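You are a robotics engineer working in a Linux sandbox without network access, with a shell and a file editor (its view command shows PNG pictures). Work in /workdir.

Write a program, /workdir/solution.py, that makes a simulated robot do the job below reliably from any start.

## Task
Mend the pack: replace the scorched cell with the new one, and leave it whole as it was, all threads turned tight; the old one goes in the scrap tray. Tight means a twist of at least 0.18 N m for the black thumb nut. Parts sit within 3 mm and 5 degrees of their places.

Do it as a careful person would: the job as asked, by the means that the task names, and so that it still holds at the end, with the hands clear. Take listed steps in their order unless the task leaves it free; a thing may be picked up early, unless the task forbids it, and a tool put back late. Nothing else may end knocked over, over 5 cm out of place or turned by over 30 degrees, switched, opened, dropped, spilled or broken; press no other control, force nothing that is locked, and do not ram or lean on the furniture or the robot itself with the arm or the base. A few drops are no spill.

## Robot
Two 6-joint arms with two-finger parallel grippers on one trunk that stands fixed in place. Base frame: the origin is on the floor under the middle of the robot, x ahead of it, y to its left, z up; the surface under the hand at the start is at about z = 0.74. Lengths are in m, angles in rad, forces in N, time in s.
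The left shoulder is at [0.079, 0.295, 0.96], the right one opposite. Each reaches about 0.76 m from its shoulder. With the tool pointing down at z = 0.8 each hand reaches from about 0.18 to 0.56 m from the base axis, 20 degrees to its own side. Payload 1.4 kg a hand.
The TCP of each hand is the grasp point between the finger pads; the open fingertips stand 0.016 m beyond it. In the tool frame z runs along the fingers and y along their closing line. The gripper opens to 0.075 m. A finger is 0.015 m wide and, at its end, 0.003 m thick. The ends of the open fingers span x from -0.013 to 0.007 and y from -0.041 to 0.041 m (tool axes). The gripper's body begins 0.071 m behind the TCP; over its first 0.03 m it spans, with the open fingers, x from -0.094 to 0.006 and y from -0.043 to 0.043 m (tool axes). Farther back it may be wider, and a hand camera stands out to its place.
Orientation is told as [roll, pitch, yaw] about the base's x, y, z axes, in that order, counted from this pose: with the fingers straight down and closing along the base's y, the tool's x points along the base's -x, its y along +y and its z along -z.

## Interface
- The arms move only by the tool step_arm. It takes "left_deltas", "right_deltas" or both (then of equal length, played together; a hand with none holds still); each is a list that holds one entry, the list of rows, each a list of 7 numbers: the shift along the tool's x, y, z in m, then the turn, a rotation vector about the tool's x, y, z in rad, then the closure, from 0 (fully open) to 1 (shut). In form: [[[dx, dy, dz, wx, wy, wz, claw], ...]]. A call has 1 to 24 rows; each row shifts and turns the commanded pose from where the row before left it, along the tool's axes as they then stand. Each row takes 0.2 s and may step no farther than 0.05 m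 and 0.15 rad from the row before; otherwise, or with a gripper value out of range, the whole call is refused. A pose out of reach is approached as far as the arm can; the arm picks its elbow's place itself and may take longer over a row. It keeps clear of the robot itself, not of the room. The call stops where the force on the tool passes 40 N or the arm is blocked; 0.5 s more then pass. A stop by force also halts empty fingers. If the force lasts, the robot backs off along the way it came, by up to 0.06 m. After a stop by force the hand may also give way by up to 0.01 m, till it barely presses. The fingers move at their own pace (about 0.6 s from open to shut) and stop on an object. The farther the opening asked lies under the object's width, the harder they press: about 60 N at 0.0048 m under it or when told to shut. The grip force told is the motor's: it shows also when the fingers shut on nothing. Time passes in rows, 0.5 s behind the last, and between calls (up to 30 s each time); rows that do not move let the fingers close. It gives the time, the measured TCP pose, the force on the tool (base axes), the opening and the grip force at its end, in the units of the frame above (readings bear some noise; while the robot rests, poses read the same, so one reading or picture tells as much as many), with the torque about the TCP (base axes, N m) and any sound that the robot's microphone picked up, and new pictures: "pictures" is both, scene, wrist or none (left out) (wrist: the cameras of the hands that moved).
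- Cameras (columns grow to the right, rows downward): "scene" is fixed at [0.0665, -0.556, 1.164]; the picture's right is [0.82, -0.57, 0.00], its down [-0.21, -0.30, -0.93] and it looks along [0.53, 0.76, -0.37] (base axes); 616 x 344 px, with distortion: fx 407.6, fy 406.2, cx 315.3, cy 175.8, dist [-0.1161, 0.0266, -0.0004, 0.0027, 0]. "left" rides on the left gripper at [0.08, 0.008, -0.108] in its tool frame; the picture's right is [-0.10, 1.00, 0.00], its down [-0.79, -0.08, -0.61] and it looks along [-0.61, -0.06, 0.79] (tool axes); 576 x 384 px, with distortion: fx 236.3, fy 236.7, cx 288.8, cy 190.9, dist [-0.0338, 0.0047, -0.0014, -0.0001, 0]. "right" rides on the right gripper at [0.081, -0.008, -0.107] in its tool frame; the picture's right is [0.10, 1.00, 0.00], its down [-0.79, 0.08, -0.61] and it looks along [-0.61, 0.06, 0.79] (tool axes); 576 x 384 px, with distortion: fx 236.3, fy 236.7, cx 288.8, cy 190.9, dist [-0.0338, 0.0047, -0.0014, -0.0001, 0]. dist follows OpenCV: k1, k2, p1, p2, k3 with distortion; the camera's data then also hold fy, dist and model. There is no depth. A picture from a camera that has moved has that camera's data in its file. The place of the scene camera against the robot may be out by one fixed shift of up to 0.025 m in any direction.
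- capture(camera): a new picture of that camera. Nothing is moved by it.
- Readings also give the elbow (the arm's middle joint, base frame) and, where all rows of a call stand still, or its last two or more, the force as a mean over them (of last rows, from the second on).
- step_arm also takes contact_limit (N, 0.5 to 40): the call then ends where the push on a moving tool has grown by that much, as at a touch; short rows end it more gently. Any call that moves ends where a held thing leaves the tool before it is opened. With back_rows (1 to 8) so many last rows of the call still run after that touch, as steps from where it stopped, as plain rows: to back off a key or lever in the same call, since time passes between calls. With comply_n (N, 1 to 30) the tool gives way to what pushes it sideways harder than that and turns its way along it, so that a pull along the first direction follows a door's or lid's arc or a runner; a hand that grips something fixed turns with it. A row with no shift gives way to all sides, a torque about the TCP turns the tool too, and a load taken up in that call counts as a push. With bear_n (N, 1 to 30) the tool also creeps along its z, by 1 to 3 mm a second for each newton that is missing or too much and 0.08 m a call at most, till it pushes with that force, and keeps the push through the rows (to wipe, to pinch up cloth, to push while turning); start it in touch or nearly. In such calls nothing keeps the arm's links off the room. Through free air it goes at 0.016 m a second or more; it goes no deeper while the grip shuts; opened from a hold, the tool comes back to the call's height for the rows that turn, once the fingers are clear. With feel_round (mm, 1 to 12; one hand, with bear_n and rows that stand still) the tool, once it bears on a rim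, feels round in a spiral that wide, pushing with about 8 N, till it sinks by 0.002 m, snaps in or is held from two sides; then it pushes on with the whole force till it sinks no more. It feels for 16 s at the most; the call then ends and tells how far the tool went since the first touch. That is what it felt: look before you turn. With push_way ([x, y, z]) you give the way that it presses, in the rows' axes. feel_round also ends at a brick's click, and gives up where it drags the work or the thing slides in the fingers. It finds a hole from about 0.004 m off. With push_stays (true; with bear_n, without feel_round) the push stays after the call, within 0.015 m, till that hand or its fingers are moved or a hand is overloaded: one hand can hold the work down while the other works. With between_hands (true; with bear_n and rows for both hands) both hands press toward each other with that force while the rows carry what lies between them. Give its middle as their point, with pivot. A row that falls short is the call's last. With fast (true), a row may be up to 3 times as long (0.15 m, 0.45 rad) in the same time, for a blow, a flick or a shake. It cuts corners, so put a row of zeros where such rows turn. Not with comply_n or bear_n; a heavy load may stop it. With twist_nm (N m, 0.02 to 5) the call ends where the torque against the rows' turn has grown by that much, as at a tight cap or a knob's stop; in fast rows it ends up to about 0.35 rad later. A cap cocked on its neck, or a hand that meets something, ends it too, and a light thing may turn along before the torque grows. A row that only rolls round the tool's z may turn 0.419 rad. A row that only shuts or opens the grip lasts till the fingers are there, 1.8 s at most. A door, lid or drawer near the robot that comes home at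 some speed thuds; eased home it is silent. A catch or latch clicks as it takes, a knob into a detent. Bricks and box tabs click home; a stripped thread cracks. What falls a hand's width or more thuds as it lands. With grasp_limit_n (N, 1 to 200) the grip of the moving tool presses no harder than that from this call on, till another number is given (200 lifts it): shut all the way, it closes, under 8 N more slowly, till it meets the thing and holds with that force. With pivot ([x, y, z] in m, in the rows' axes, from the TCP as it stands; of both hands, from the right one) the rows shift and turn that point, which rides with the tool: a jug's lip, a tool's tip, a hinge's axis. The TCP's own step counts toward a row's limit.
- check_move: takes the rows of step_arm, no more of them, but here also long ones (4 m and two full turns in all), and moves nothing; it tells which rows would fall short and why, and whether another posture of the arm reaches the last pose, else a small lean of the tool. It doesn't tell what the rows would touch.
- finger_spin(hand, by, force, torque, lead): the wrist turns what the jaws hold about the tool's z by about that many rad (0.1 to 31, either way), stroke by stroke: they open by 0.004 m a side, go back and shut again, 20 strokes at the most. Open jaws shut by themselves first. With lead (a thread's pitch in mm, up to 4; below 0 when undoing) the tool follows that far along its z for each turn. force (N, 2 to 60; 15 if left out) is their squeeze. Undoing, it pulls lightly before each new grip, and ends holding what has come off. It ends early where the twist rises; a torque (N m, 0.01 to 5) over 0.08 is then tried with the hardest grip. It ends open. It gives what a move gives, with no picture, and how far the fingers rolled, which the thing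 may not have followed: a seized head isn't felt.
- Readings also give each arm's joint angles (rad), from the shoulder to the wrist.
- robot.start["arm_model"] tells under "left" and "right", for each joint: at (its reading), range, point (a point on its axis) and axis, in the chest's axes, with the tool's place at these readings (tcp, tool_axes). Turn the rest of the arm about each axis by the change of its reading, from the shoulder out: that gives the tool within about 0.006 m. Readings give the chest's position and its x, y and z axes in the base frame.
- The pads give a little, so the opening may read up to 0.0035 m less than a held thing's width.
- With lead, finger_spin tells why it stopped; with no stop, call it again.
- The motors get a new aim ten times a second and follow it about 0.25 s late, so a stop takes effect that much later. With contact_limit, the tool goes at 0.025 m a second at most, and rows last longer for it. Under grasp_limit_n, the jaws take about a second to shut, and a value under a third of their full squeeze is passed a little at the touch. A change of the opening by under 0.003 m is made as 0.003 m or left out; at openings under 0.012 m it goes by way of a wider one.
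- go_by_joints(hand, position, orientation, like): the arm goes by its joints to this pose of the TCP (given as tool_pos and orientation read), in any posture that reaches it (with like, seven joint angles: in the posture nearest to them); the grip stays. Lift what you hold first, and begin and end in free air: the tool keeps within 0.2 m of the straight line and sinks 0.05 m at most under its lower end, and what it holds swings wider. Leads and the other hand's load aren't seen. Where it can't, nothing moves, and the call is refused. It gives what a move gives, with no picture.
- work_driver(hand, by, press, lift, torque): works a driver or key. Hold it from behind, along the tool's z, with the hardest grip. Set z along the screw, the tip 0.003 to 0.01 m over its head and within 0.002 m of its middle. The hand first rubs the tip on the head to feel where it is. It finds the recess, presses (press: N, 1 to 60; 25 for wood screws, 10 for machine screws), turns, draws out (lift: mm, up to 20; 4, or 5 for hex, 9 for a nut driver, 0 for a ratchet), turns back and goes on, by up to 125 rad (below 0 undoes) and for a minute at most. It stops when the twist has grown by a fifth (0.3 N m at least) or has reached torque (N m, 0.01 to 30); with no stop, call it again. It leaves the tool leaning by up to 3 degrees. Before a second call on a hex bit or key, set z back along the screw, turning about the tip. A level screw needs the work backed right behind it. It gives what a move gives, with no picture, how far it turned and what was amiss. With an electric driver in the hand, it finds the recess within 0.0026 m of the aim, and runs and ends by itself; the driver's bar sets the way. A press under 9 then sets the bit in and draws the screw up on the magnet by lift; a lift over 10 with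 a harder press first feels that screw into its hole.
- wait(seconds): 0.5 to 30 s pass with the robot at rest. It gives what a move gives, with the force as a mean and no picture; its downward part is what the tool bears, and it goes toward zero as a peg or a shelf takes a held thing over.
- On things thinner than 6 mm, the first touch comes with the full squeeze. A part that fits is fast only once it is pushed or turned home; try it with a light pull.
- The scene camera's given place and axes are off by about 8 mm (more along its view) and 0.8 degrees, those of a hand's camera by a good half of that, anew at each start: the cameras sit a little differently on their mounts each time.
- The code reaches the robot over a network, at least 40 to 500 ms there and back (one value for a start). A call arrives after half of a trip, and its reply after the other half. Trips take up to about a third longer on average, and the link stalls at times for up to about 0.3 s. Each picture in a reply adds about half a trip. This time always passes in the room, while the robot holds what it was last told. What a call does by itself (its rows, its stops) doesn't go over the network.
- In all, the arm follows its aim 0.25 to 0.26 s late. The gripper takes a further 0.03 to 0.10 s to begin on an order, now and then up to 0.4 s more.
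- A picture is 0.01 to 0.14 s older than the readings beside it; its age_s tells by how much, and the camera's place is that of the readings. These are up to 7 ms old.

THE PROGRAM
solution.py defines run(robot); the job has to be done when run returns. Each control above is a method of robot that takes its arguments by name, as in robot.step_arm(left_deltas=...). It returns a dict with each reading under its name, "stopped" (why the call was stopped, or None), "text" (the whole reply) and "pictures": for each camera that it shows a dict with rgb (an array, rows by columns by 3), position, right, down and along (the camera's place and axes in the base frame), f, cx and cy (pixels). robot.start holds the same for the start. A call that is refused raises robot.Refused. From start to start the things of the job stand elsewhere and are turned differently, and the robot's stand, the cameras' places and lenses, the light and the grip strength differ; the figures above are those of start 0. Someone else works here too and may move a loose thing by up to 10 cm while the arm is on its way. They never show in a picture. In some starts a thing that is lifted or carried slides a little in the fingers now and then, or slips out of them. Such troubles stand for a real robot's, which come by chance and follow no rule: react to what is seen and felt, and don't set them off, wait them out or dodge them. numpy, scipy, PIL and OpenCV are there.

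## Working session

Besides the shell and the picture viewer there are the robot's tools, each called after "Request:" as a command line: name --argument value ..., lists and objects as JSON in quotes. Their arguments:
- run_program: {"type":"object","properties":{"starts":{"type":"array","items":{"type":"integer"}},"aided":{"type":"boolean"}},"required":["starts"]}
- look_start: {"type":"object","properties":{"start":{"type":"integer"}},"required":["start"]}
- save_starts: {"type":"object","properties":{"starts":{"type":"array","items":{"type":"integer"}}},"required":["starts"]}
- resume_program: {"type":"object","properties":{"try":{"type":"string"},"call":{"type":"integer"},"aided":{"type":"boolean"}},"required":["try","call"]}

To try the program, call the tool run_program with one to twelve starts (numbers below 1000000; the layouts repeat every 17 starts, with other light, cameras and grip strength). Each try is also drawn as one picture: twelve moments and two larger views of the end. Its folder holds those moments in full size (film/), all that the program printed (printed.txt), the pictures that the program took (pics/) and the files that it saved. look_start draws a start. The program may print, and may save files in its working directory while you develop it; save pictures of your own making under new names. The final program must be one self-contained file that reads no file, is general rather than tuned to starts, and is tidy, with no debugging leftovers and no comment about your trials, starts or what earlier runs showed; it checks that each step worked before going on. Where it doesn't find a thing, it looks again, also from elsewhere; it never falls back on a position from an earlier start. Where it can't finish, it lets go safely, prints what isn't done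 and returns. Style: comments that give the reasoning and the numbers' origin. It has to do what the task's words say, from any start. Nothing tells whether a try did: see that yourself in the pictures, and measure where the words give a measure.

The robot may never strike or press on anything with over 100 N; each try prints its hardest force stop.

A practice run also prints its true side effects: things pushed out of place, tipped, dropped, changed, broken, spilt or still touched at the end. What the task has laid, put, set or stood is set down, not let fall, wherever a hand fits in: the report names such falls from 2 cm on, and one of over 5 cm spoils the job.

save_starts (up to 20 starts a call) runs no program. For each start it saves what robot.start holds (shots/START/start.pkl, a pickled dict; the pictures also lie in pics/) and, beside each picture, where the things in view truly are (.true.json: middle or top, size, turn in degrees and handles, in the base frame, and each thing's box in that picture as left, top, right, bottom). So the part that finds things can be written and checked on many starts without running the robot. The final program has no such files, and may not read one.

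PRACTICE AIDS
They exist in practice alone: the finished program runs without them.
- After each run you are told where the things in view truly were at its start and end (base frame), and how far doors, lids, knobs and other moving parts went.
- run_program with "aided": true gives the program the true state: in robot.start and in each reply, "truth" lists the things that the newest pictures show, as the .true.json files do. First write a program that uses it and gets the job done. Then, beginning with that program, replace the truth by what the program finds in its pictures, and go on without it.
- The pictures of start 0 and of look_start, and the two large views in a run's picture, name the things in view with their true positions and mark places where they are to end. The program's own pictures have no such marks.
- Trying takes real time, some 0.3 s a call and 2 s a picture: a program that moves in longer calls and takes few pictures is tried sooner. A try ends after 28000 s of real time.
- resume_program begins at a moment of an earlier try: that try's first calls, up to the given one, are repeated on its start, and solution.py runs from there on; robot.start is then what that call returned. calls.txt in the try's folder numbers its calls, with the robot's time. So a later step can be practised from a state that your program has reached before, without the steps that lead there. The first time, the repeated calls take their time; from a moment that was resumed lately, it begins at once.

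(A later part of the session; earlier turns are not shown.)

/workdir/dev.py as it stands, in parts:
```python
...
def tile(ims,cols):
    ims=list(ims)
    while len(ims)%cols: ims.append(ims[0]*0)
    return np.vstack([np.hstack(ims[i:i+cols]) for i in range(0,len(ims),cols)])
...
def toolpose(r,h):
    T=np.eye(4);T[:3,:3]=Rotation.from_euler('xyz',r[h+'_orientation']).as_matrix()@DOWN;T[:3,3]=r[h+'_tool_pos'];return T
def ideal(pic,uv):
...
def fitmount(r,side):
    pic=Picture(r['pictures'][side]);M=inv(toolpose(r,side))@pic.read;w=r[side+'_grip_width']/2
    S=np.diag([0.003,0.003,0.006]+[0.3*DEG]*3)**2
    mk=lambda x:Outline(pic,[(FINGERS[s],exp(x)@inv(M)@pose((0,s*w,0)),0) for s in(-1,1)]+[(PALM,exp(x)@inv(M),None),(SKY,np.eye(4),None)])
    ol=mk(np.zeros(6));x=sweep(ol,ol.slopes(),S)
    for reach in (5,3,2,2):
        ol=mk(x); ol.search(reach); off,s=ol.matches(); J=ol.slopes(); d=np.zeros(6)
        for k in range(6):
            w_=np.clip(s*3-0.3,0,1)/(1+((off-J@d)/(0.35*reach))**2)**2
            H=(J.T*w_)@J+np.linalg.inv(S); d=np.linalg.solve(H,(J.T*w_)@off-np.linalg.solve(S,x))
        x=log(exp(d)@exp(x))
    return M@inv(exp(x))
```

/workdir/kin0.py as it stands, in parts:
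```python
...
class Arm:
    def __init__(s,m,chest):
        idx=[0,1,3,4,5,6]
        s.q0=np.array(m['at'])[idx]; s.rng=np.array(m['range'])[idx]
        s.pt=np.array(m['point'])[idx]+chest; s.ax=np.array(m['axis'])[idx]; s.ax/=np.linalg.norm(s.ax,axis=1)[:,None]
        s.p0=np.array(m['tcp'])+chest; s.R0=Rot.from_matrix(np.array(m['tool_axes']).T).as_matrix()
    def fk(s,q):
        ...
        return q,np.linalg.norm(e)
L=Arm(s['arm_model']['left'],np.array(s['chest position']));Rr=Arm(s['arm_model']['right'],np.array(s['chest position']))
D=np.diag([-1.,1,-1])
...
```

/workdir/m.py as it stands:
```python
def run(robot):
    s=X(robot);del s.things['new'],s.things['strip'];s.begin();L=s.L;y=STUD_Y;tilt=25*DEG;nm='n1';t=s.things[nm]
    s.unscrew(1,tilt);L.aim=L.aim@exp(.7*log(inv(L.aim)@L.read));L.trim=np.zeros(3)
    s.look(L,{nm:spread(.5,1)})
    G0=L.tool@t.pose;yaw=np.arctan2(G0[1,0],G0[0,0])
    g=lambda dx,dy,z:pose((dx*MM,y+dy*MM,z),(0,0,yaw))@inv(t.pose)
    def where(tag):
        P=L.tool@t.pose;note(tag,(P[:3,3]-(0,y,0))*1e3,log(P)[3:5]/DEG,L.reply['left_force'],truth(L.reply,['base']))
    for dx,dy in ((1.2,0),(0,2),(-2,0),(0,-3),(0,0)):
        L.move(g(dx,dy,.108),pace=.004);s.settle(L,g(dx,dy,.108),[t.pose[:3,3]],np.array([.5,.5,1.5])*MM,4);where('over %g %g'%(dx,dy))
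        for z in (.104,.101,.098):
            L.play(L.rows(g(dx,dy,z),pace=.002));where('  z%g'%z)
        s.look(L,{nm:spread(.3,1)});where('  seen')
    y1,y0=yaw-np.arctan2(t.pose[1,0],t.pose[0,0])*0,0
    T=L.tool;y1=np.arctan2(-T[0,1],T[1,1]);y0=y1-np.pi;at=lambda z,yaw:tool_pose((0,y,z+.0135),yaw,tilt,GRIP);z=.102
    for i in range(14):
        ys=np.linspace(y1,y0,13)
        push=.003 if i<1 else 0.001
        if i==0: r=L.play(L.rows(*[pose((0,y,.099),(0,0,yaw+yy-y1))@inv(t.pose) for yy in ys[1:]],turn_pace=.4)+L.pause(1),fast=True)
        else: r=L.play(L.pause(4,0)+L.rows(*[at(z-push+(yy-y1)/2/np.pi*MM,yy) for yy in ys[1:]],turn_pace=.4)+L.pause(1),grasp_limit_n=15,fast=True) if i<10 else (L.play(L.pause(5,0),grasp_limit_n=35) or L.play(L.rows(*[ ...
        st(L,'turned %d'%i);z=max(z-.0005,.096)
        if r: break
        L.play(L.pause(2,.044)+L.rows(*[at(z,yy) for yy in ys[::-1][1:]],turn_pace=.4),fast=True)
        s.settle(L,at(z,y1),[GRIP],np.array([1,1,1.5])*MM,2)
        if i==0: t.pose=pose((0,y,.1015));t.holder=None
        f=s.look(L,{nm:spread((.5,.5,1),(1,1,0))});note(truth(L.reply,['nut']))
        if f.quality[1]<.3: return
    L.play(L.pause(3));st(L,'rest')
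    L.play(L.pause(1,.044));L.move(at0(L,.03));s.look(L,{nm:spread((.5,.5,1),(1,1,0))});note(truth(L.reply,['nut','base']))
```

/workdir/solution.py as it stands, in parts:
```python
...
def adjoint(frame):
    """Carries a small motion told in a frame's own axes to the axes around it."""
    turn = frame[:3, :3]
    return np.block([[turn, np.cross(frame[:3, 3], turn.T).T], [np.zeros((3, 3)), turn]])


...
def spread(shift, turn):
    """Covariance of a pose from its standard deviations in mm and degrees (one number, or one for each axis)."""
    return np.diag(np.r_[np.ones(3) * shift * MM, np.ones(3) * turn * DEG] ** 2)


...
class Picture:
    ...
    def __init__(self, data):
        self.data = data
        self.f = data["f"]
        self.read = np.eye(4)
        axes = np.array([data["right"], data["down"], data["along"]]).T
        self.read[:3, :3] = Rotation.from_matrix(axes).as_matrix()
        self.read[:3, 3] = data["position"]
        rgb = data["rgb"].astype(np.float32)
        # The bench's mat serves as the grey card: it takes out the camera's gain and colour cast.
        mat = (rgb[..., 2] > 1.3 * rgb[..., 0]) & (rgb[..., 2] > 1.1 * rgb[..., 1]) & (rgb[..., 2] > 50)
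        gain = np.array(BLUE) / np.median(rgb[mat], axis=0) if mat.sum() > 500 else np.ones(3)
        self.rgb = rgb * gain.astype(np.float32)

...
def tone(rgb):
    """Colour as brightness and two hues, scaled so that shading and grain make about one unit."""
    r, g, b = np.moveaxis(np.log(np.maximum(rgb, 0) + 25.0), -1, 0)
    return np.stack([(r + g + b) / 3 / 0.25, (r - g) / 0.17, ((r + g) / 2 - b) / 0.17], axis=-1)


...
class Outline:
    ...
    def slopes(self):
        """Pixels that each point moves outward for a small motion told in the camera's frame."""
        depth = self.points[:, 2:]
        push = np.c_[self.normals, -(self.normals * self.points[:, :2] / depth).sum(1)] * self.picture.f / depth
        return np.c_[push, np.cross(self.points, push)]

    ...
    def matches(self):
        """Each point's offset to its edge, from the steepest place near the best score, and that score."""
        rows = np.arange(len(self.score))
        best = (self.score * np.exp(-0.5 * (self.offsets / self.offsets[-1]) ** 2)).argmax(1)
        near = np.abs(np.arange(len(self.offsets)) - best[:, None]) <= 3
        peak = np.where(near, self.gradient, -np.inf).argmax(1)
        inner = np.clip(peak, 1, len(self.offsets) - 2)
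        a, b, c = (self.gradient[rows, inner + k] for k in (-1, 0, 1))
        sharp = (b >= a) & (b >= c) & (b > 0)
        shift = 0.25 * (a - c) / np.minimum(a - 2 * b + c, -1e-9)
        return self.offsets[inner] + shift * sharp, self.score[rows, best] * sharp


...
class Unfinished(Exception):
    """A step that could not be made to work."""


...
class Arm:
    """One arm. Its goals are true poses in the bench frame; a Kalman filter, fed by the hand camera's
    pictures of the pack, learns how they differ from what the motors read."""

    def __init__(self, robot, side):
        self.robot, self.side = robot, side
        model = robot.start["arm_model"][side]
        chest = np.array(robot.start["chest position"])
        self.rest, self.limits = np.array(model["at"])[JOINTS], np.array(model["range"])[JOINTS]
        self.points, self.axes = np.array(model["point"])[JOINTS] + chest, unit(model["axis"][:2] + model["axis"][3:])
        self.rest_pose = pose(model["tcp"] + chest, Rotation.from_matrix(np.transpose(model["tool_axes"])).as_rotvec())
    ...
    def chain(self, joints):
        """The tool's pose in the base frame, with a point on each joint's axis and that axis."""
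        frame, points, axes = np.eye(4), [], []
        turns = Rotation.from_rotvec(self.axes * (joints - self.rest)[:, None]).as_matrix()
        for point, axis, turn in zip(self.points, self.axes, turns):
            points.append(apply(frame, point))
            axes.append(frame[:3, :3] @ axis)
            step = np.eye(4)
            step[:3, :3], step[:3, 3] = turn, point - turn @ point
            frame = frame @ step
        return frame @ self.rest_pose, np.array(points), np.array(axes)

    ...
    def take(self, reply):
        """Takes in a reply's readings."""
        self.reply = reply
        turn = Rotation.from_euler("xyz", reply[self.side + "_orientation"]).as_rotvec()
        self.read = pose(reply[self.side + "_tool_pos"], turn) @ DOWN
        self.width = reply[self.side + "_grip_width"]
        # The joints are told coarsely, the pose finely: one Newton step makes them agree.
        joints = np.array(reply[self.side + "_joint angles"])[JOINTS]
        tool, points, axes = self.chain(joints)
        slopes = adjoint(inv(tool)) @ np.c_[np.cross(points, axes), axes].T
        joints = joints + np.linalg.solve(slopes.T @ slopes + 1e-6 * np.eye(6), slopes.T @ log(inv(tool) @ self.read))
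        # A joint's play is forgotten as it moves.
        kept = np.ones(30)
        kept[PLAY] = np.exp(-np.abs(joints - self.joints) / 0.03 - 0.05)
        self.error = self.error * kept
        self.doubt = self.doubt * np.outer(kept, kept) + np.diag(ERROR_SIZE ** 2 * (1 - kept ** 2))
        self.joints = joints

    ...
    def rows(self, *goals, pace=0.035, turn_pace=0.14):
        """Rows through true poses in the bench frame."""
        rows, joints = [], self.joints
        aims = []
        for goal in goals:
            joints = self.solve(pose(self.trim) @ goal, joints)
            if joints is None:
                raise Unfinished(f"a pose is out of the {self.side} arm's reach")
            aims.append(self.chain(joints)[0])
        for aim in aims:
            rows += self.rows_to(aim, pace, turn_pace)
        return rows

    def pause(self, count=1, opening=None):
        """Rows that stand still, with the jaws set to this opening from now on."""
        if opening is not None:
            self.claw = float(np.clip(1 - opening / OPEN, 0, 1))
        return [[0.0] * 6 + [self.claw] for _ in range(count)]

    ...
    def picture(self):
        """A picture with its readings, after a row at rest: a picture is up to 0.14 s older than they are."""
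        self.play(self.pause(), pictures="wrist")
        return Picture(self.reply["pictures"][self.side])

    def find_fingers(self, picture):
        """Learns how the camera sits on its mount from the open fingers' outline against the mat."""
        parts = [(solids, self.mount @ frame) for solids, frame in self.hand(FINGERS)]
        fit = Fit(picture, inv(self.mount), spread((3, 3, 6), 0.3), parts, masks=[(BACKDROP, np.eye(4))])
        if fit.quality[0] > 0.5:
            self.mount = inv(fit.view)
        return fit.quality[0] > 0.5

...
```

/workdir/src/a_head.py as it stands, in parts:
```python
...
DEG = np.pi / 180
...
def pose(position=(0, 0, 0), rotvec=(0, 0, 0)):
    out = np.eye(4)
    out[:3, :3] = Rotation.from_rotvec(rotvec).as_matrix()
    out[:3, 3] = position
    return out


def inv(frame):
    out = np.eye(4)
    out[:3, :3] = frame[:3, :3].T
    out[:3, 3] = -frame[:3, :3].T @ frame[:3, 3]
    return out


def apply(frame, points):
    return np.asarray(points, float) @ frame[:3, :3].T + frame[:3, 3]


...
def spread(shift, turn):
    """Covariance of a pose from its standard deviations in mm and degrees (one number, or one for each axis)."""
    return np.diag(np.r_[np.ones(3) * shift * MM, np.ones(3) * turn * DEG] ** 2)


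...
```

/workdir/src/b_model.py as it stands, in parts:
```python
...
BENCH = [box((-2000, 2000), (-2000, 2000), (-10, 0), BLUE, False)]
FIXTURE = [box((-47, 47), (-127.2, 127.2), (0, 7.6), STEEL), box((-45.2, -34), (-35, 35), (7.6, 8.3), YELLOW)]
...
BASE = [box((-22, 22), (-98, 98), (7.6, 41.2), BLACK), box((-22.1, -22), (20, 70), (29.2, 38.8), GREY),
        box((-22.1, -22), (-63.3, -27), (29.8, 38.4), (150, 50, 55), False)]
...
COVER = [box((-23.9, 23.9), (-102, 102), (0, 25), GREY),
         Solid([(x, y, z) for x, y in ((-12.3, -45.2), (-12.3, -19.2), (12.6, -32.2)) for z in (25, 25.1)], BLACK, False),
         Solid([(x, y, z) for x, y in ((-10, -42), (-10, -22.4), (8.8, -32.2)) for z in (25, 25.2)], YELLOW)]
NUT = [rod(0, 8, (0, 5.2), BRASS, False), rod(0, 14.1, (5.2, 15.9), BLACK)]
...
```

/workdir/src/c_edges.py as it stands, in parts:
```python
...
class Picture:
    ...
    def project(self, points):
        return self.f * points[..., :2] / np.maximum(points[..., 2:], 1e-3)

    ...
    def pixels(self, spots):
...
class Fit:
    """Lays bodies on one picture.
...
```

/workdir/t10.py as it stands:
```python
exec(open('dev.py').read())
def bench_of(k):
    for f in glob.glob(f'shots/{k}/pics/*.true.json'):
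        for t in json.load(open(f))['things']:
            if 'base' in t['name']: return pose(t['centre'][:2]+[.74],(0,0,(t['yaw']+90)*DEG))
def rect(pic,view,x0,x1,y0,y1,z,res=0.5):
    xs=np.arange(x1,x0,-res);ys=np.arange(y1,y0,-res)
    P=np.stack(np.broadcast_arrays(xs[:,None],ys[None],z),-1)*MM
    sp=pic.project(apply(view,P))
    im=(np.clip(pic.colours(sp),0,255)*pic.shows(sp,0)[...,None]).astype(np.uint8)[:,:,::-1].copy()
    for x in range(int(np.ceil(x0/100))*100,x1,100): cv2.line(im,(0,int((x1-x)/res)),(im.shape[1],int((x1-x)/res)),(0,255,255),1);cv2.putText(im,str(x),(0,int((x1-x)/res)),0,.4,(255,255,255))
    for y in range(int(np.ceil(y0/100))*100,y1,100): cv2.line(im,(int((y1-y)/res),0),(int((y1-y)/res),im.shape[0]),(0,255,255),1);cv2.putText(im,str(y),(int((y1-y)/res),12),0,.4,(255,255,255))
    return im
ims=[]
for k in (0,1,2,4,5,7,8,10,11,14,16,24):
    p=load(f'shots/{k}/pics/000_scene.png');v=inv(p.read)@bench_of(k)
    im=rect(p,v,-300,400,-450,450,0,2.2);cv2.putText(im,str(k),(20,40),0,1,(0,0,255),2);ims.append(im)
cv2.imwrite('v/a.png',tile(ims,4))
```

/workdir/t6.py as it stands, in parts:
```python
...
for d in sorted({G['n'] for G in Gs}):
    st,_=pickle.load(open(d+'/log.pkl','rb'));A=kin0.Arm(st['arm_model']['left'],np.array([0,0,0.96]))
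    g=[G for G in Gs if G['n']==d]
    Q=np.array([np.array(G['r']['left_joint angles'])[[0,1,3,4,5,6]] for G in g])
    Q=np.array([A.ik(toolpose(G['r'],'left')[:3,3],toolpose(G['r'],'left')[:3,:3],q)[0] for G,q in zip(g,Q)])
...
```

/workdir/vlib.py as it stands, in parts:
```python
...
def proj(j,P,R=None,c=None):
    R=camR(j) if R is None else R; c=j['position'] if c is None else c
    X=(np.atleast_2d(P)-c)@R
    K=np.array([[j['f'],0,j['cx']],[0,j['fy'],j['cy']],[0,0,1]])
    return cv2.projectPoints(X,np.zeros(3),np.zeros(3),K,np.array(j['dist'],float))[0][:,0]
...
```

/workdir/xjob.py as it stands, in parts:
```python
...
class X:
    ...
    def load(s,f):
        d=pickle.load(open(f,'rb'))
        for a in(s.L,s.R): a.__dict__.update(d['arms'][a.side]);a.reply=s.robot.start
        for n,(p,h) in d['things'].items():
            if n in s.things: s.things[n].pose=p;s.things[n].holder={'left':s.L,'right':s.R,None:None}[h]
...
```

View /workdir/v/a.png

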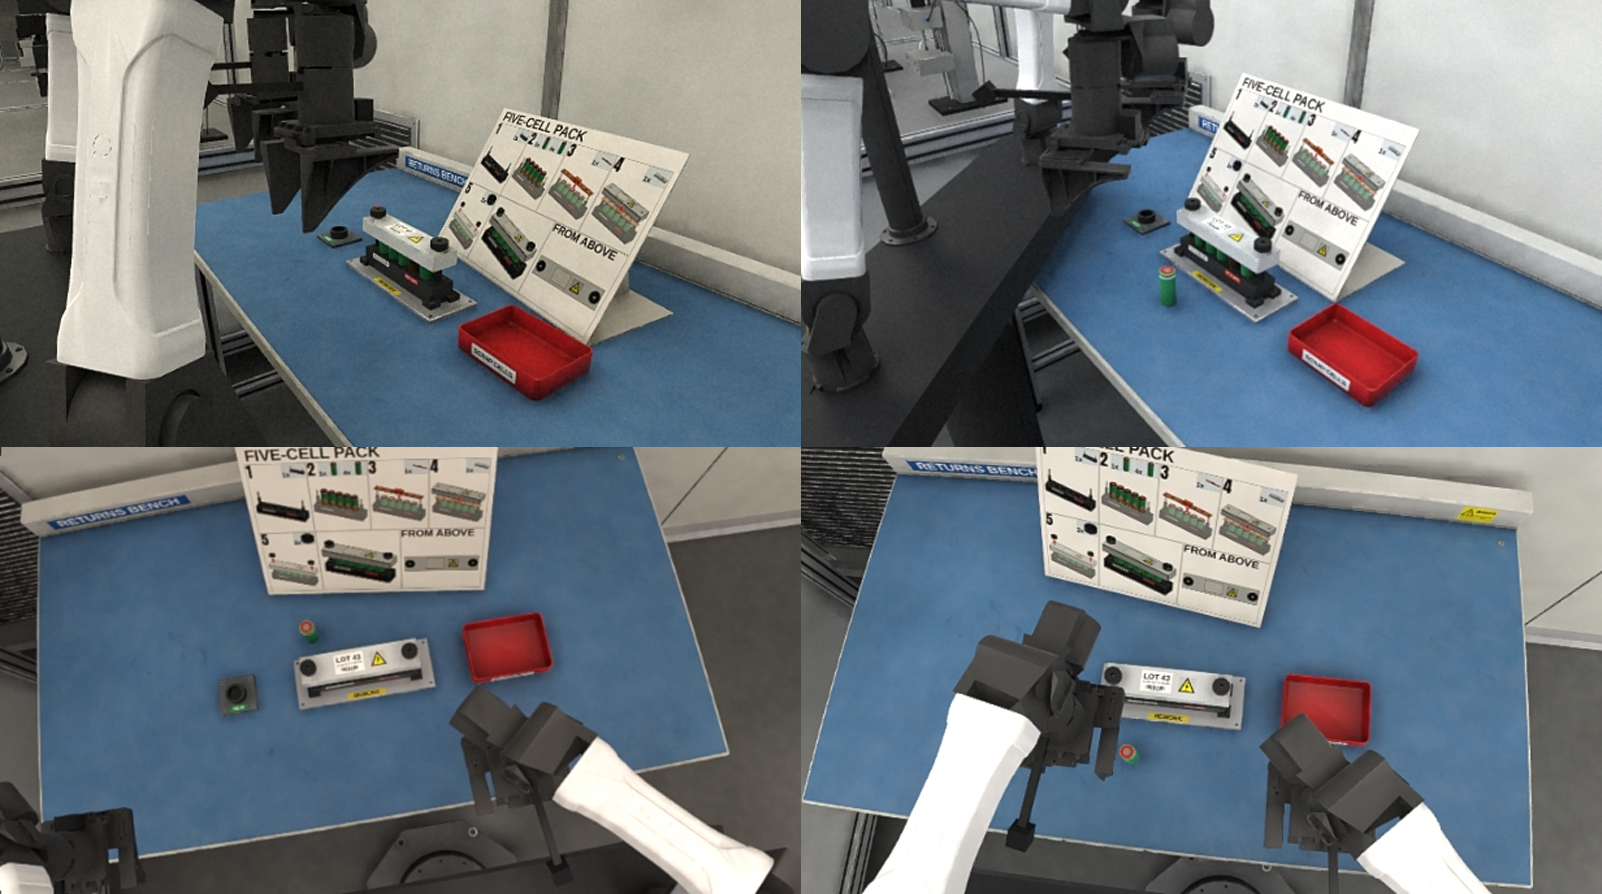

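```bash
cd /workdir && cat > t11.py <<'E'
exec(open('t10.py').read().split('ims=[]')[0])
from scipy.optimize import least_squares
obs={0:{'tl':(503,109),'tr':(690,151),'br':(588,341)},7:{'tl':(1243-801,73),'tr':(1418-801,128),'br':(1336-801,302)},2:{'bl':(268,595-447),'br':(487,590-447)},14:{'bl':(1044-801,574-447),'br':(1260-801,627-447),'tr':(1298-801,473-447)}}
P={k:load(f'shots/{k}/pics/000_scene.png') for k in obs};V={}
for k in obs:
    v=inv(P[k].read)@bench_of(k)
    f=Fit(P[k],v,spread(10,1),[(BENCH+FIXTURE+BASE,pose()),(COVER,pose((0,0,.071))),(NUT,pose((0,.087,.096))),(NUT,pose((0,-.087,.096)))]);V[k]=f.view;print(f.quality,f.shift)
def res(x):
    w,l,lean=x[:3];r=[]
    for i,k in enumerate(obs):
        F=pose((x[3+3*i],x[4+3*i],0),(0,0,x[5+3*i]))
        for n,uv in obs[k].items():
            t=n[0]=='t';p=(t*l*np.sin(lean),w/2*(1 if n[1]=='l' else -1),t*l*np.cos(lean))
            r+=list(P[k].pixels(P[k].project(apply(V[k]@F,p)))-np.array(uv)/1.3)
    return np.array(r,float)
o=least_squares(res,[.42,.3,.4]+[.13,-.05,0]*4,diff_step=1e-3,x_scale=.1);print(o.x,o.x[2]/DEG,o.fun)
E
python3 t11.py
```

```text
[0.783] [-0.004  0.002  0.008  0.002 -0.015  0.004]
[0.704] [ 0.012  0.002 -0.01  -0.001  0.001  0.002]
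[0.918] [-0.005  0.009  0.011  0.004 -0.003 -0.007]
[0.803] [-0.009  0.015  0.01  -0.007 -0.004 -0.   ]
[ 0.426  0.305  0.515  0.137 -0.089 -0.129  0.102  0.039 -0.037  0.157 -0.051 -0.15   0.181  0.063 -0.156] 29.521052553259683 [ 0.083 -1.993 -0.346  0.49   0.298  0.302 -0.338  0.457  0.622  0.897 -0.395 -0.876  0.708  0.034 -0.695  0.043 -0.386  0.069 -0.203  0.009  0.458 -0.122]
```

```bash
cd /workdir && grep -v '^     ' runs/017_start14/note.txt | cut -c1-215 | sed -n '/lifted/,$p' | head -48
```

```text
lifted t 181.6 tcp [  0.14  84.38 133.92] lag [-1.24  0.24  0.79] [-0.06  0.09 -0.04] F [0.4, -0.3, -1.8] T [0.02, -0.02, 0.07] w 0.0271 13.7  []
look  [0.93 0.94] [63. 29.] shift [-1.25 -0.09  0.03 -0.02 -0.15 -0.06] [('n1', array([  0.71,  86.88, 111.62,   1.07,  -0.11,   0.  ]))]
[('thumb nut', [0.491, 0.237, 0.859], -5.0, 1), ('thumb nut', [0.49, 0.063, 0.844], -90.0, 0), ('pack base', [0.49, 0.15, 0.797], -90.0, 0)]
look  [0.95 0.91] [78. 31.] shift [-0.95  0.27  0.17 -0.08 -0.08 -0.06] [('n1', array([  0.48,  86.85, 118.87,   1.11,  -0.14,  -0.01]))]
over 1.2 0 [  1.09   0.01 109.06] [ 0.24 -0.09] [0.9, -0.3, 0.4] [('pack base', [0.49, 0.15, 0.797], -90.0, 0)]
  z0.104 [  0.64   0.49 105.24] [0.25 0.01] [1.0, -0.7, 0.9] [('pack base', [0.49, 0.15, 0.797], -90.0, 0)]
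  z0.101 [  0.74   0.07 103.48] [0.25 0.01] [0.3, -0.7, 3.5] [('pack base', [0.49, 0.15, 0.797], -90.0, 0)]
  z0.098 [ -0.01   0.41 101.03] [0.16 0.12] [1.5, -1.1, 6.0] [('pack base', [0.49, 0.15, 0.797], -90.0, 0)]
look  [0.96 0.92] [47. 33.] shift [ 0.21 -0.09  0.11 -0.02  0.05  0.01] [('n1', array([ -0.01,  87.58, 101.26,   0.82,  -0.06,   0.16]))]
  seen [ -0.01   0.58 101.26] [ 0.82 -0.06] [0.6, -1.8, 6.5] [('pack base', [0.49, 0.15, 0.797], -90.0, 0)]
over 0 2 [  0.43   2.3  110.01] [-0.13 -0.01] [-3.8, 1.1, -0.2] [('pack base', [0.49, 0.15, 0.797], -90.0, 0)]
  z0.104 [ -0.15   2.64 106.79] [-0.1   0.19] [0.6, -1.4, 0.3] [('pack base', [0.49, 0.15, 0.797], -90.0, 0)]
  z0.101 [  0.51   2.45 104.65] [-0.13 -0.02] [3.6, -1.6, 6.2] [('pack base', [0.49, 0.15, 0.797], -90.0, 0)]
  z0.098 [  0.52   2.14 104.06] [-0.02 -0.03] [3.0, -1.8, 10.1] [('pack base', [0.49, 0.15, 0.797], -90.0, 0)]
look  [0.84 1.  ] [46. 38.] shift [-0.22 -0.2   0.15 -0.01  0.01 -0.02] [('n1', array([  0.34,  88.9 , 104.14,   0.76,  -0.38,  -0.05]))]
  seen [  0.34   1.9  104.14] [ 0.76 -0.38] [2.4, -1.3, 10.4] [('pack base', [0.49, 0.15, 0.797], -90.0, 0)]
over -2 0 [ -2.44  -0.81 107.76] [-0.15  0.13] [-1.7, 0.6, -0.9] [('pack base', [0.49, 0.15, 0.797], -90.0, 0)]
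  z0.104 [ -2.26  -1.22 105.1 ] [-0.25 -0.13] [-1.0, 0.3, 3.0] [('pack base', [0.49, 0.15, 0.797], -90.0, 0)]
  z0.101 [ -1.92  -0.92 104.67] [-0.27 -0.23] [-0.9, 0.5, 5.7] [('pack base', [0.49, 0.15, 0.797], -90.0, 0)]
  z0.098 [ -2.01  -0.36 103.99] [-0.15 -0.25] [0.3, -1.0, 11.1] [('pack base', [0.49, 0.15, 0.797], -90.0, 0)]
look  [0.37 0.97] [46. 38.] shift [ 0.02 -0.03  0.11 -0.03  0.04  0.01] [('n1', array([ -1.91,  86.75, 104.04,   0.2 ,  -0.41,  -0.1 ]))]
  seen [ -1.91  -0.25 104.04] [ 0.2  -0.41] [1.0, -1.1, 10.7] [('pack base', [0.49, 0.15, 0.797], -90.0, 0)]
over 0 -3 [ -0.04  -3.01 108.27] [-0.3   0.04] [0.4, 0.7, 0.9] [('pack base', [0.49, 0.15, 0.797], -90.0, 0)]
  z0.104 [ -0.93  -3.   105.16] [-0.14  0.28] [-3.4, 1.3, 1.4] [('pack base', [0.49, 0.15, 0.797], -90.0, 0)]
  z0.101 [ -0.83  -3.67 104.36] [-0.14  0.28] [3.0, -1.4, 9.1] [('pack base', [0.49, 0.15, 0.797], -90.0, 0)]
  z0.098 [ -0.86  -3.16 103.42] [-0.12  0.06] [3.1, -1.0, 13.2] [('pack base', [0.49, 0.15, 0.797], -90.0, 0)]
look  [0.82 0.91] [41. 32.] shift [ 0.59 -0.12 -0.04 -0.    0.11  0.02] [('n1', array([ -0.83,  84.63, 103.84,   0.67,  -0.15,  -0.04]))]
  seen [ -0.83  -2.37 103.84] [ 0.67 -0.15] [2.4, -1.0, 11.9] [('pack base', [0.49, 0.15, 0.797], -90.0, 0)]
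over 0 0 [  0.23  -0.17 108.08] [-0.09 -0.08] [-0.7, 0.7, -1.0] [('pack base', [0.49, 0.15, 0.797], -90.0, 0)]
  z0.104 [ -0.18  -0.26 105.29] [-0.09 -0.09] [1.7, -0.1, 1.3] [('pack base', [0.49, 0.15, 0.797], -90.0, 0)]
  z0.101 [  0.49   1.03 103.54] [-0.02 -0.31] [0.6, 0.4, 0.5] [('pack base', [0.49, 0.15, 0.797], -90.0, 0)]
  z0.098 [  0.34   0.84 101.77] [-0.   -0.21] [-3.9, 0.4, 1.7] [('pack base', [0.49, 0.15, 0.797], -90.0, 0)]
look  [0.94 0.94] [45. 30.] shift [-0.92 -0.1   0.28 -0.03 -0.1  -0.05] [('n1', array([  0.09,  86.91, 101.82,   0.42,  -0.37,   0.05]))]
  seen [  0.09  -0.09 101.82] [ 0.42 -0.37] [-3.0, 0.1, 1.9] [('pack base', [0.49, 0.15, 0.797], -90.0, 0)]
turned 0 t 247.5 tcp [  1.43  90.37 122.73] lag [0.86 0.66 2.27] [ 0.12 -0.3   0.31] F [-4.6, 0.2, -1.3] T [0.0, -0.03, 0.04] w 0.0271 14.1  []
look  [0.49 0.81] [66. 48.] shift [ 0.77 -0.24 -0.29  0.04  0.04  0.05] [('n1', array([ -0.01,  86.76, 101.64,   0.78,  -0.2 ,   0.  ]))]
[('thumb nut', [0.49, 0.237, 0.85], 176.0, 0), ('thumb nut', [0.49, 0.063, 0.844], -90.0, 0)]
turned 1 t 260.2 tcp [  1.17  89.99 123.72] lag [0.68 0.37 0.79] [ 0.06 -0.35  0.47] F [0.3, -0.8, 1.4] T [-0.02, -0.01, 0.04] w 0.0271 14.4  []
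look  [0.49 0.86] [60. 51.] shift [ 0.17  0.04  0.04 -0.03 -0.01  0.03] [('n1', array([ -0.08,  86.57, 101.25,   1.22,  -0.37,   0.  ]))]
[('thumb nut', [0.49, 0.237, 0.849], -4.0, 0), ('thumb nut', [0.49, 0.063, 0.844], -90.0, 0)]
turned 2 t 271.8 tcp [  1.08  90.04 123.29] lag [ 0.52 -0.1   0.92] [-0.28 -0.42  0.41] F [-4.8, 0.0, 0.9] T [0.09, 0.09, 0.06] w 0.0271 14.5  []
look  [0.52 0.87] [55. 52.] shift [ 0.07  0.14  0.19 -0.06  0.    0.04] [('n1', array([ -0.12,  86.47, 100.99,   1.41,  -0.48,   0.  ]))]
[('thumb nut', [0.49, 0.237, 0.849], 177.0, 0), ('thumb nut', [0.49, 0.063, 0.844], -90.0, 0)]
turned 3 t 284.5 tcp [  1.27  89.87 122.45] lag [ 0.76 -0.44  0.65] [ 0.24 -0.46  0.47] F [-3.6, -1.1, 1.4] T [0.05, 0.01, 0.03] w 0.027 13.7  []
look  [0.68 0.85] [52. 51.] shift [ 0.44  0.12  0.12 -0.05  0.06  0.05] [('n1', array([ -0.16,  86.37, 100.49,   1.41,  -0.5 ,   0.  ]))]
[('thumb nut', [0.49, 0.237, 0.848], -3.0, 0), ('thumb nut', [0.49, 0.063, 0.844], -90.0, 0)]
turned 4 t 297.1 tcp [  1.67  90.7  121.01] lag [ 1.15  0.77 -0.49] [0.1  0.04 0.55] F [-5.4, -1.2, 0.0] T [0.04, -0.06, 0.03] w 0.027 13.2  []
look  [0.65 0.73] [53. 45.] shift [ 0.26  0.05  0.1  -0.02  0.03  0.02] [('n1', array([ -0.29,  86.33, 100.15,   1.4 ,  -0.56,   0.  ]))]
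```

```bash
cd /workdir && cat > src/a_head.py <<'E'
"""Mends the five-cell pack: nuts, cover and contact strip off, the scorched cell into the scrap tray,
the new cell in, and everything back on with the nuts turned tight.

The motors' readings are off by several degrees, while the parts have a millimetre of play. So every move is
steered by the hand cameras: models of the parts are laid on the edges in their pictures, which tells where
the things are, how a part sits in the fingers, and how each arm's readings err.
"""
from collections import namedtuple

import cv2
import numpy as np
from numpy.linalg import inv, norm
from scipy.linalg import block_diag
from scipy.ndimage import gaussian_filter1d, maximum_filter1d
from scipy.spatial import ConvexHull
from scipy.spatial.transform import Rotation

MM = 1e-3
DEG = np.pi / 180
TURN = 2 * np.pi


class Mishap(Exception):
    """Something went otherwise than planned, and the step has to be taken up anew."""


class Unfinished(Exception):
    """A step that could not be made to work."""


# ---------------------------------------------------------------- poses
# A pose is a 4 x 4 matrix. These functions also take whole arrays of them.

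X, Y, Z = np.eye(3)


def pose(position=(0, 0, 0), rotvec=(0, 0, 0)):
    position, rotvec = np.broadcast_arrays(np.asarray(position, float), np.asarray(rotvec, float))
    out = np.zeros(position.shape[:-1] + (4, 4))
    out[..., :3, :3] = Rotation.from_rotvec(rotvec.reshape(-1, 3).copy()).as_matrix().reshape(position.shape + (3,))
    out[..., :3, 3], out[..., 3, 3] = position, 1
    return out


def up(height):
    return pose(np.multiply.outer(height, Z))


def turn(angle, axis=Z, centre=(0, 0, 0)):
    return pose(centre) @ pose(rotvec=np.multiply.outer(angle, axis)) @ pose(np.negative(centre))


def apply(frame, points):
    points = np.asarray(points, float)
    return points @ np.swapaxes(frame[..., :3, :3], -1, -2) + (frame[..., None, :3, 3] if points.ndim > 1 else frame[..., :3, 3])


def log(frame):
    """Shift and rotation vector of a pose: the inverse of exp()."""
    shift = frame[..., :3, 3]
    rotvec = Rotation.from_matrix(frame[..., :3, :3].reshape(-1, 3, 3)).as_rotvec()
    return np.concatenate([shift, rotvec.reshape(shift.shape)], axis=-1)


def exp(twist):
    return pose(twist[..., :3], twist[..., 3:])


def adjoint(frame):
    """Carries a small motion told in a frame's own axes to the axes around it."""
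    out = np.zeros(frame.shape[:-2] + (6, 6))
    out[..., :3, :3] = out[..., 3:, 3:] = frame[..., :3, :3]
    out[..., :3, 3:] = np.cross(frame[..., :3, 3:], frame[..., :3, :3], axis=-2)
    return out


def unit(vector):
    return np.asarray(vector, float) / np.maximum(norm(vector, axis=-1, keepdims=True), 1e-12)


def spread(shift, angle):
    """Covariance of a pose from its standard deviations in mm and degrees (one number, or one for each axis)."""
    return np.diag(np.r_[np.ones(3) * shift * MM, np.ones(3) * angle * DEG] ** 2)


DOWN = np.diag([-1.0, 1.0, -1.0, 1.0])  # the tool with its fingers straight down and its camera toward -x
GRIP = np.array([1, 0, 10]) * MM  # parts are taken near the fingertips, which end 8 mm below this point of the tool


def tool_pose(point, yaw, tilt):
    """The tool with its grip at `point` and its jaws level, the wrist leaning toward the camera by `tilt`."""
    return pose(point) @ turn(yaw) @ turn(np.negative(tilt), Y) @ DOWN @ pose(-GRIP)


E
cat > src/b_model.py <<'E'
# ---------------------------------------------------------------- shapes
# Sizes are in mm, measured in pictures of the parts; colours are as they look beside the bench's mat.
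# The bench frame has its origin on the mat under the pack's middle, y along the pack to the robot's left,
# x away from the pack's labelled front, and z up.

BLUE, BLACK, STEEL, GREY, WHITE = (75, 112, 148), (45, 47, 47), (150, 148, 146), (195, 195, 192), (215, 210, 200)
YELLOW, GREEN, RED, BROWN = (215, 190, 30), (35, 105, 62), (165, 28, 26), (50, 28, 12)
BRASS, COPPER, ORANGE = (130, 100, 45), (142, 82, 46), (200, 95, 32)
UNKNOWN = (-1, -1, -1)


class Solid:
    """A convex solid, from its corners in mm. Only a traced one is looked for; the others just hide things."""

    def __init__(self, corners, colour, traced=True):
        hull = ConvexHull(np.array(corners, float))
        planes, face = np.unique(hull.equations.round(6), axis=0, return_inverse=True)
        pairs = [(a, k, b) for a, row in enumerate(hull.neighbors) for k, b in enumerate(row) if face[a] < face[b]]
        self.corners = hull.points[hull.vertices] * MM
        self.planes = planes * [1, 1, 1, MM]
        self.edges = np.array([hull.points[np.delete(hull.simplices[a], k)] for a, k, _ in pairs]) * MM
        self.sides = np.array([(face[a], face[b]) for a, _, b in pairs])
        self.triangles, self.normals = hull.points[hull.simplices] * MM, hull.equations[:, :3]
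        self.colour, self.traced = colour, traced

    def surface(self, spacing):
        """Rows of point, normal and colour, all over the solid."""
        rows = []
        for corners, normal in zip(self.triangles, self.normals):
            count = int(norm(corners - np.roll(corners, 1, axis=0), axis=1).max() / spacing) + 1
            a, b = np.tril_indices(count + 1)
            points = np.c_[count - a, b, a - b] @ corners / count
            rows.append(np.c_[points, np.tile(np.r_[normal, self.colour], (len(points), 1))])
        return np.vstack(rows)


def box(xs, ys, zs, colour, traced=True):
    return Solid([(x, y, z) for x in xs for y in ys for z in zs], colour, traced)


def circle(radius, count=32):
    return radius * np.array([(np.cos(a), np.sin(a)) for a in np.arange(count) * TURN / count])


def prism(outline, zs, colour, traced=True):
    return Solid([(x, y, z) for x, y in outline for z in zs], colour, traced)


def rod(radius, zs, colour, y=0, traced=True):
    return prism(circle(radius) + (0, y), zs, colour, traced)


def walls(outer, inner, zs, colour):
    """A ring of walls between two outlines."""
    return [prism([outer[k - 1], outer[k], inner[k - 1], inner[k]], zs, colour) for k in range(len(outer))]


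def octagon(x, y, corner):
    half = [(x, y - corner), (x - corner, y), (corner - x, y), (-x, y - corner)]
    return half + [(-a, -b) for a, b in half]


def thin_out(points, spacing):
    """Indices of the first of these points in each cube of this size."""
    return np.unique(np.floor(points / spacing), axis=0, return_index=True)[1]


def cloud(solids, spacing):
    """The solids' corners, and points on their faces about this far apart."""
    faces = np.vstack([solid.surface(spacing)[:, :3] for solid in solids])
    return np.vstack([solid.corners for solid in solids] + [faces[thin_out(faces, spacing)]])


class Shape:
    """A rigid body made of solids.

    rests: the angles from upright, in degrees, at which it stays put. A round one is the same all round its z.
    """

    def __init__(self, solids, rests=(0,), is_round=False):
        self.solids, self.is_round, self.leans = solids, is_round, np.array(rests) * DEG
        self.points = cloud(solids, 2.5 * MM)
        low, high = self.points.min(0), self.points.max(0)
        self.middle, self.size = (low + high) / 2, (high - low).max()
        self.rests = [self.laid(turn(lean, X) @ pose(-self.middle), 0) for lean in self.leans]
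        # Marks are points of the outer surface, by whose colours the body is known in a picture.
        marks = np.vstack([solid.surface(self.size / 50) for solid in solids])
        marks = marks[np.random.default_rng(0).permutation(len(marks))]
        for solid in solids:
            probes = marks[:, :3] + 0.05 * MM * marks[:, 3:6]
            marks = marks[(probes @ solid.planes[:, :3].T + solid.planes[:, 3]).max(1) > 0]
        self.marks = marks[np.sort(thin_out(marks[:, :3], self.size / 40))]
        self.spins = turn(np.arange(0, 360 if is_round else 1, 15) * DEG)

    def laid(self, place, floor):
        """The nearest pose in which it is at rest on a floor of this height."""
        lean = np.arccos(np.clip(place[2, 2], -1, 1))
        rest = self.leans[np.abs(self.leans - lean).argmin()]
        place = turn(rest - lean, unit(np.cross(Z, place[:3, 2])), apply(place, self.middle)) @ place
        return up(floor - apply(place, self.points)[:, 2].min()) @ place


class Part(Shape):
    """A shape that is handled, by jaws that close along its x.

    grip: the height at which they take it; width: how wide it is there; force: their squeeze in N.
    entry: how far over its seat it first meets the pack; draw: how far it has to be raised to be clear of it.
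    """

    def __init__(self, solids, grip, width, force, entry, draw, is_round=False):
        super().__init__(solids, (0, 90, 180) if is_round else (0,), is_round)
        self.grip, self.width, self.force, self.entry, self.draw = grip * MM, width * MM, force, entry * MM, draw * MM
        self.opening = min(self.width + 20 * MM, OPEN)
        # A short part fits between the fingers any way up. Over a long one, camera or palm would touch it.
        yaws, tilts = ([90], np.arange(-180, 180, 5)) if is_round else ([-90, 90], np.arange(10, 41, 5))
        self.grasps = np.vstack([tool_pose(self.grip * Z, yaw * DEG, tilts * DEG) for yaw in yaws])


def finger(side, colour, margin=0.0):
    """One finger in the tool frame with the jaws shut, from its sections: z, far edge, outer and inner face."""
    sections = ((16, -5.3, 2.8, -0.2), (-11, -29, 7.6, 0.5), (-30, -51, 15.5, 3), (-49, -84, 23.2, 1), (-62, -92, 23.2, 1))
    return [Solid([(x, side * y, z + margin) for z, far, outer, inner in pair
                   for x, y in ((7 + margin, inner - margin), (7 + margin, outer + margin),
                                (far, inner - margin), (far, inner + 2 + margin))], colour)
            for pair in zip(sections, sections[1:])]


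def cell(sleeve, band, ring):
    """A cell, plus end up. Its sleeve is in two pieces so that the rim of its socket is traced too."""
    solids = [rod(13, (0, 29.2), sleeve), rod(13, (29.2, 63.3), sleeve), band,
              rod(11, (63.3, 64), ring), rod(5.4, (64, 65), STEEL)]
    return Part(solids, grip=50, width=26, force=30, entry=29.2, draw=68, is_round=True)


OPEN = 75 * MM
FINGERS = {side: finger(side, (52, 52, 52)) for side in (-1, 1)}
FINGER_MASKS = {side: finger(side, UNKNOWN, 0.8) for side in (-1, 1)}
PALM = [box((-94, 12), (-62, 62), (-100, -61), UNKNOWN)]
CAMERA_AND_WRIST = [box((66, 94), (-22, 22), (-122, -94), UNKNOWN), box((0, 66), (-12, 12), (-128, -105), UNKNOWN),
                    box((-90, 3), (-45, 45), (-200, -100), UNKNOWN)]
FINGER_POINTS = {side: cloud(FINGERS[side], 9 * MM) for side in (-1, 1)}
BODY_POINTS = cloud(PALM + CAMERA_AND_WRIST, 18 * MM)

MAT = [box((-2000, 2000), (-2000, 2000), (-10, 0), BLUE, False)]
FIXTURE = Shape([box((-47, 47), (-127.2, 127.2), (0, 7.6), STEEL), box((-45.2, -34), (-35, 35), (7.6, 8.3), YELLOW)]
                + [box((a * x0, a * x1), (b * y0, b * 106), (7.6, 19), BLACK)
                   for x0, x1, y0 in ((22.5, 30, 85), (9, 22.5, 98.5)) for a in (-1, 1) for b in (-1, 1)])
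STUDS, SOCKETS = (87, -87), (-60, -30, 0, 30, 60)  # along y
CELL_SEAT, STRIP_SEAT, COVER_SEAT, NUT_SEAT = 12 * MM, 77 * MM, 71 * MM, 96 * MM
BASE = Shape([box((-22, 22), (-98, 98), (7.6, 41.2), BLACK), box((-22.1, -22), (20, 70), (29.2, 38.8), GREY),
              box((-22.1, -22), (-63.3, -27), (29.8, 38.4), (150, 50, 55), False)]
             + [rod(6, (41.2, 77), BLACK, y) for y in STUDS] + [rod(3, (77, 104), (105, 105, 100), y) for y in STUDS])
GOOD_CELL = cell(GREEN, rod(13.1, (55.8, 58.6), (150, 170, 160), traced=False), (185, 38, 34))
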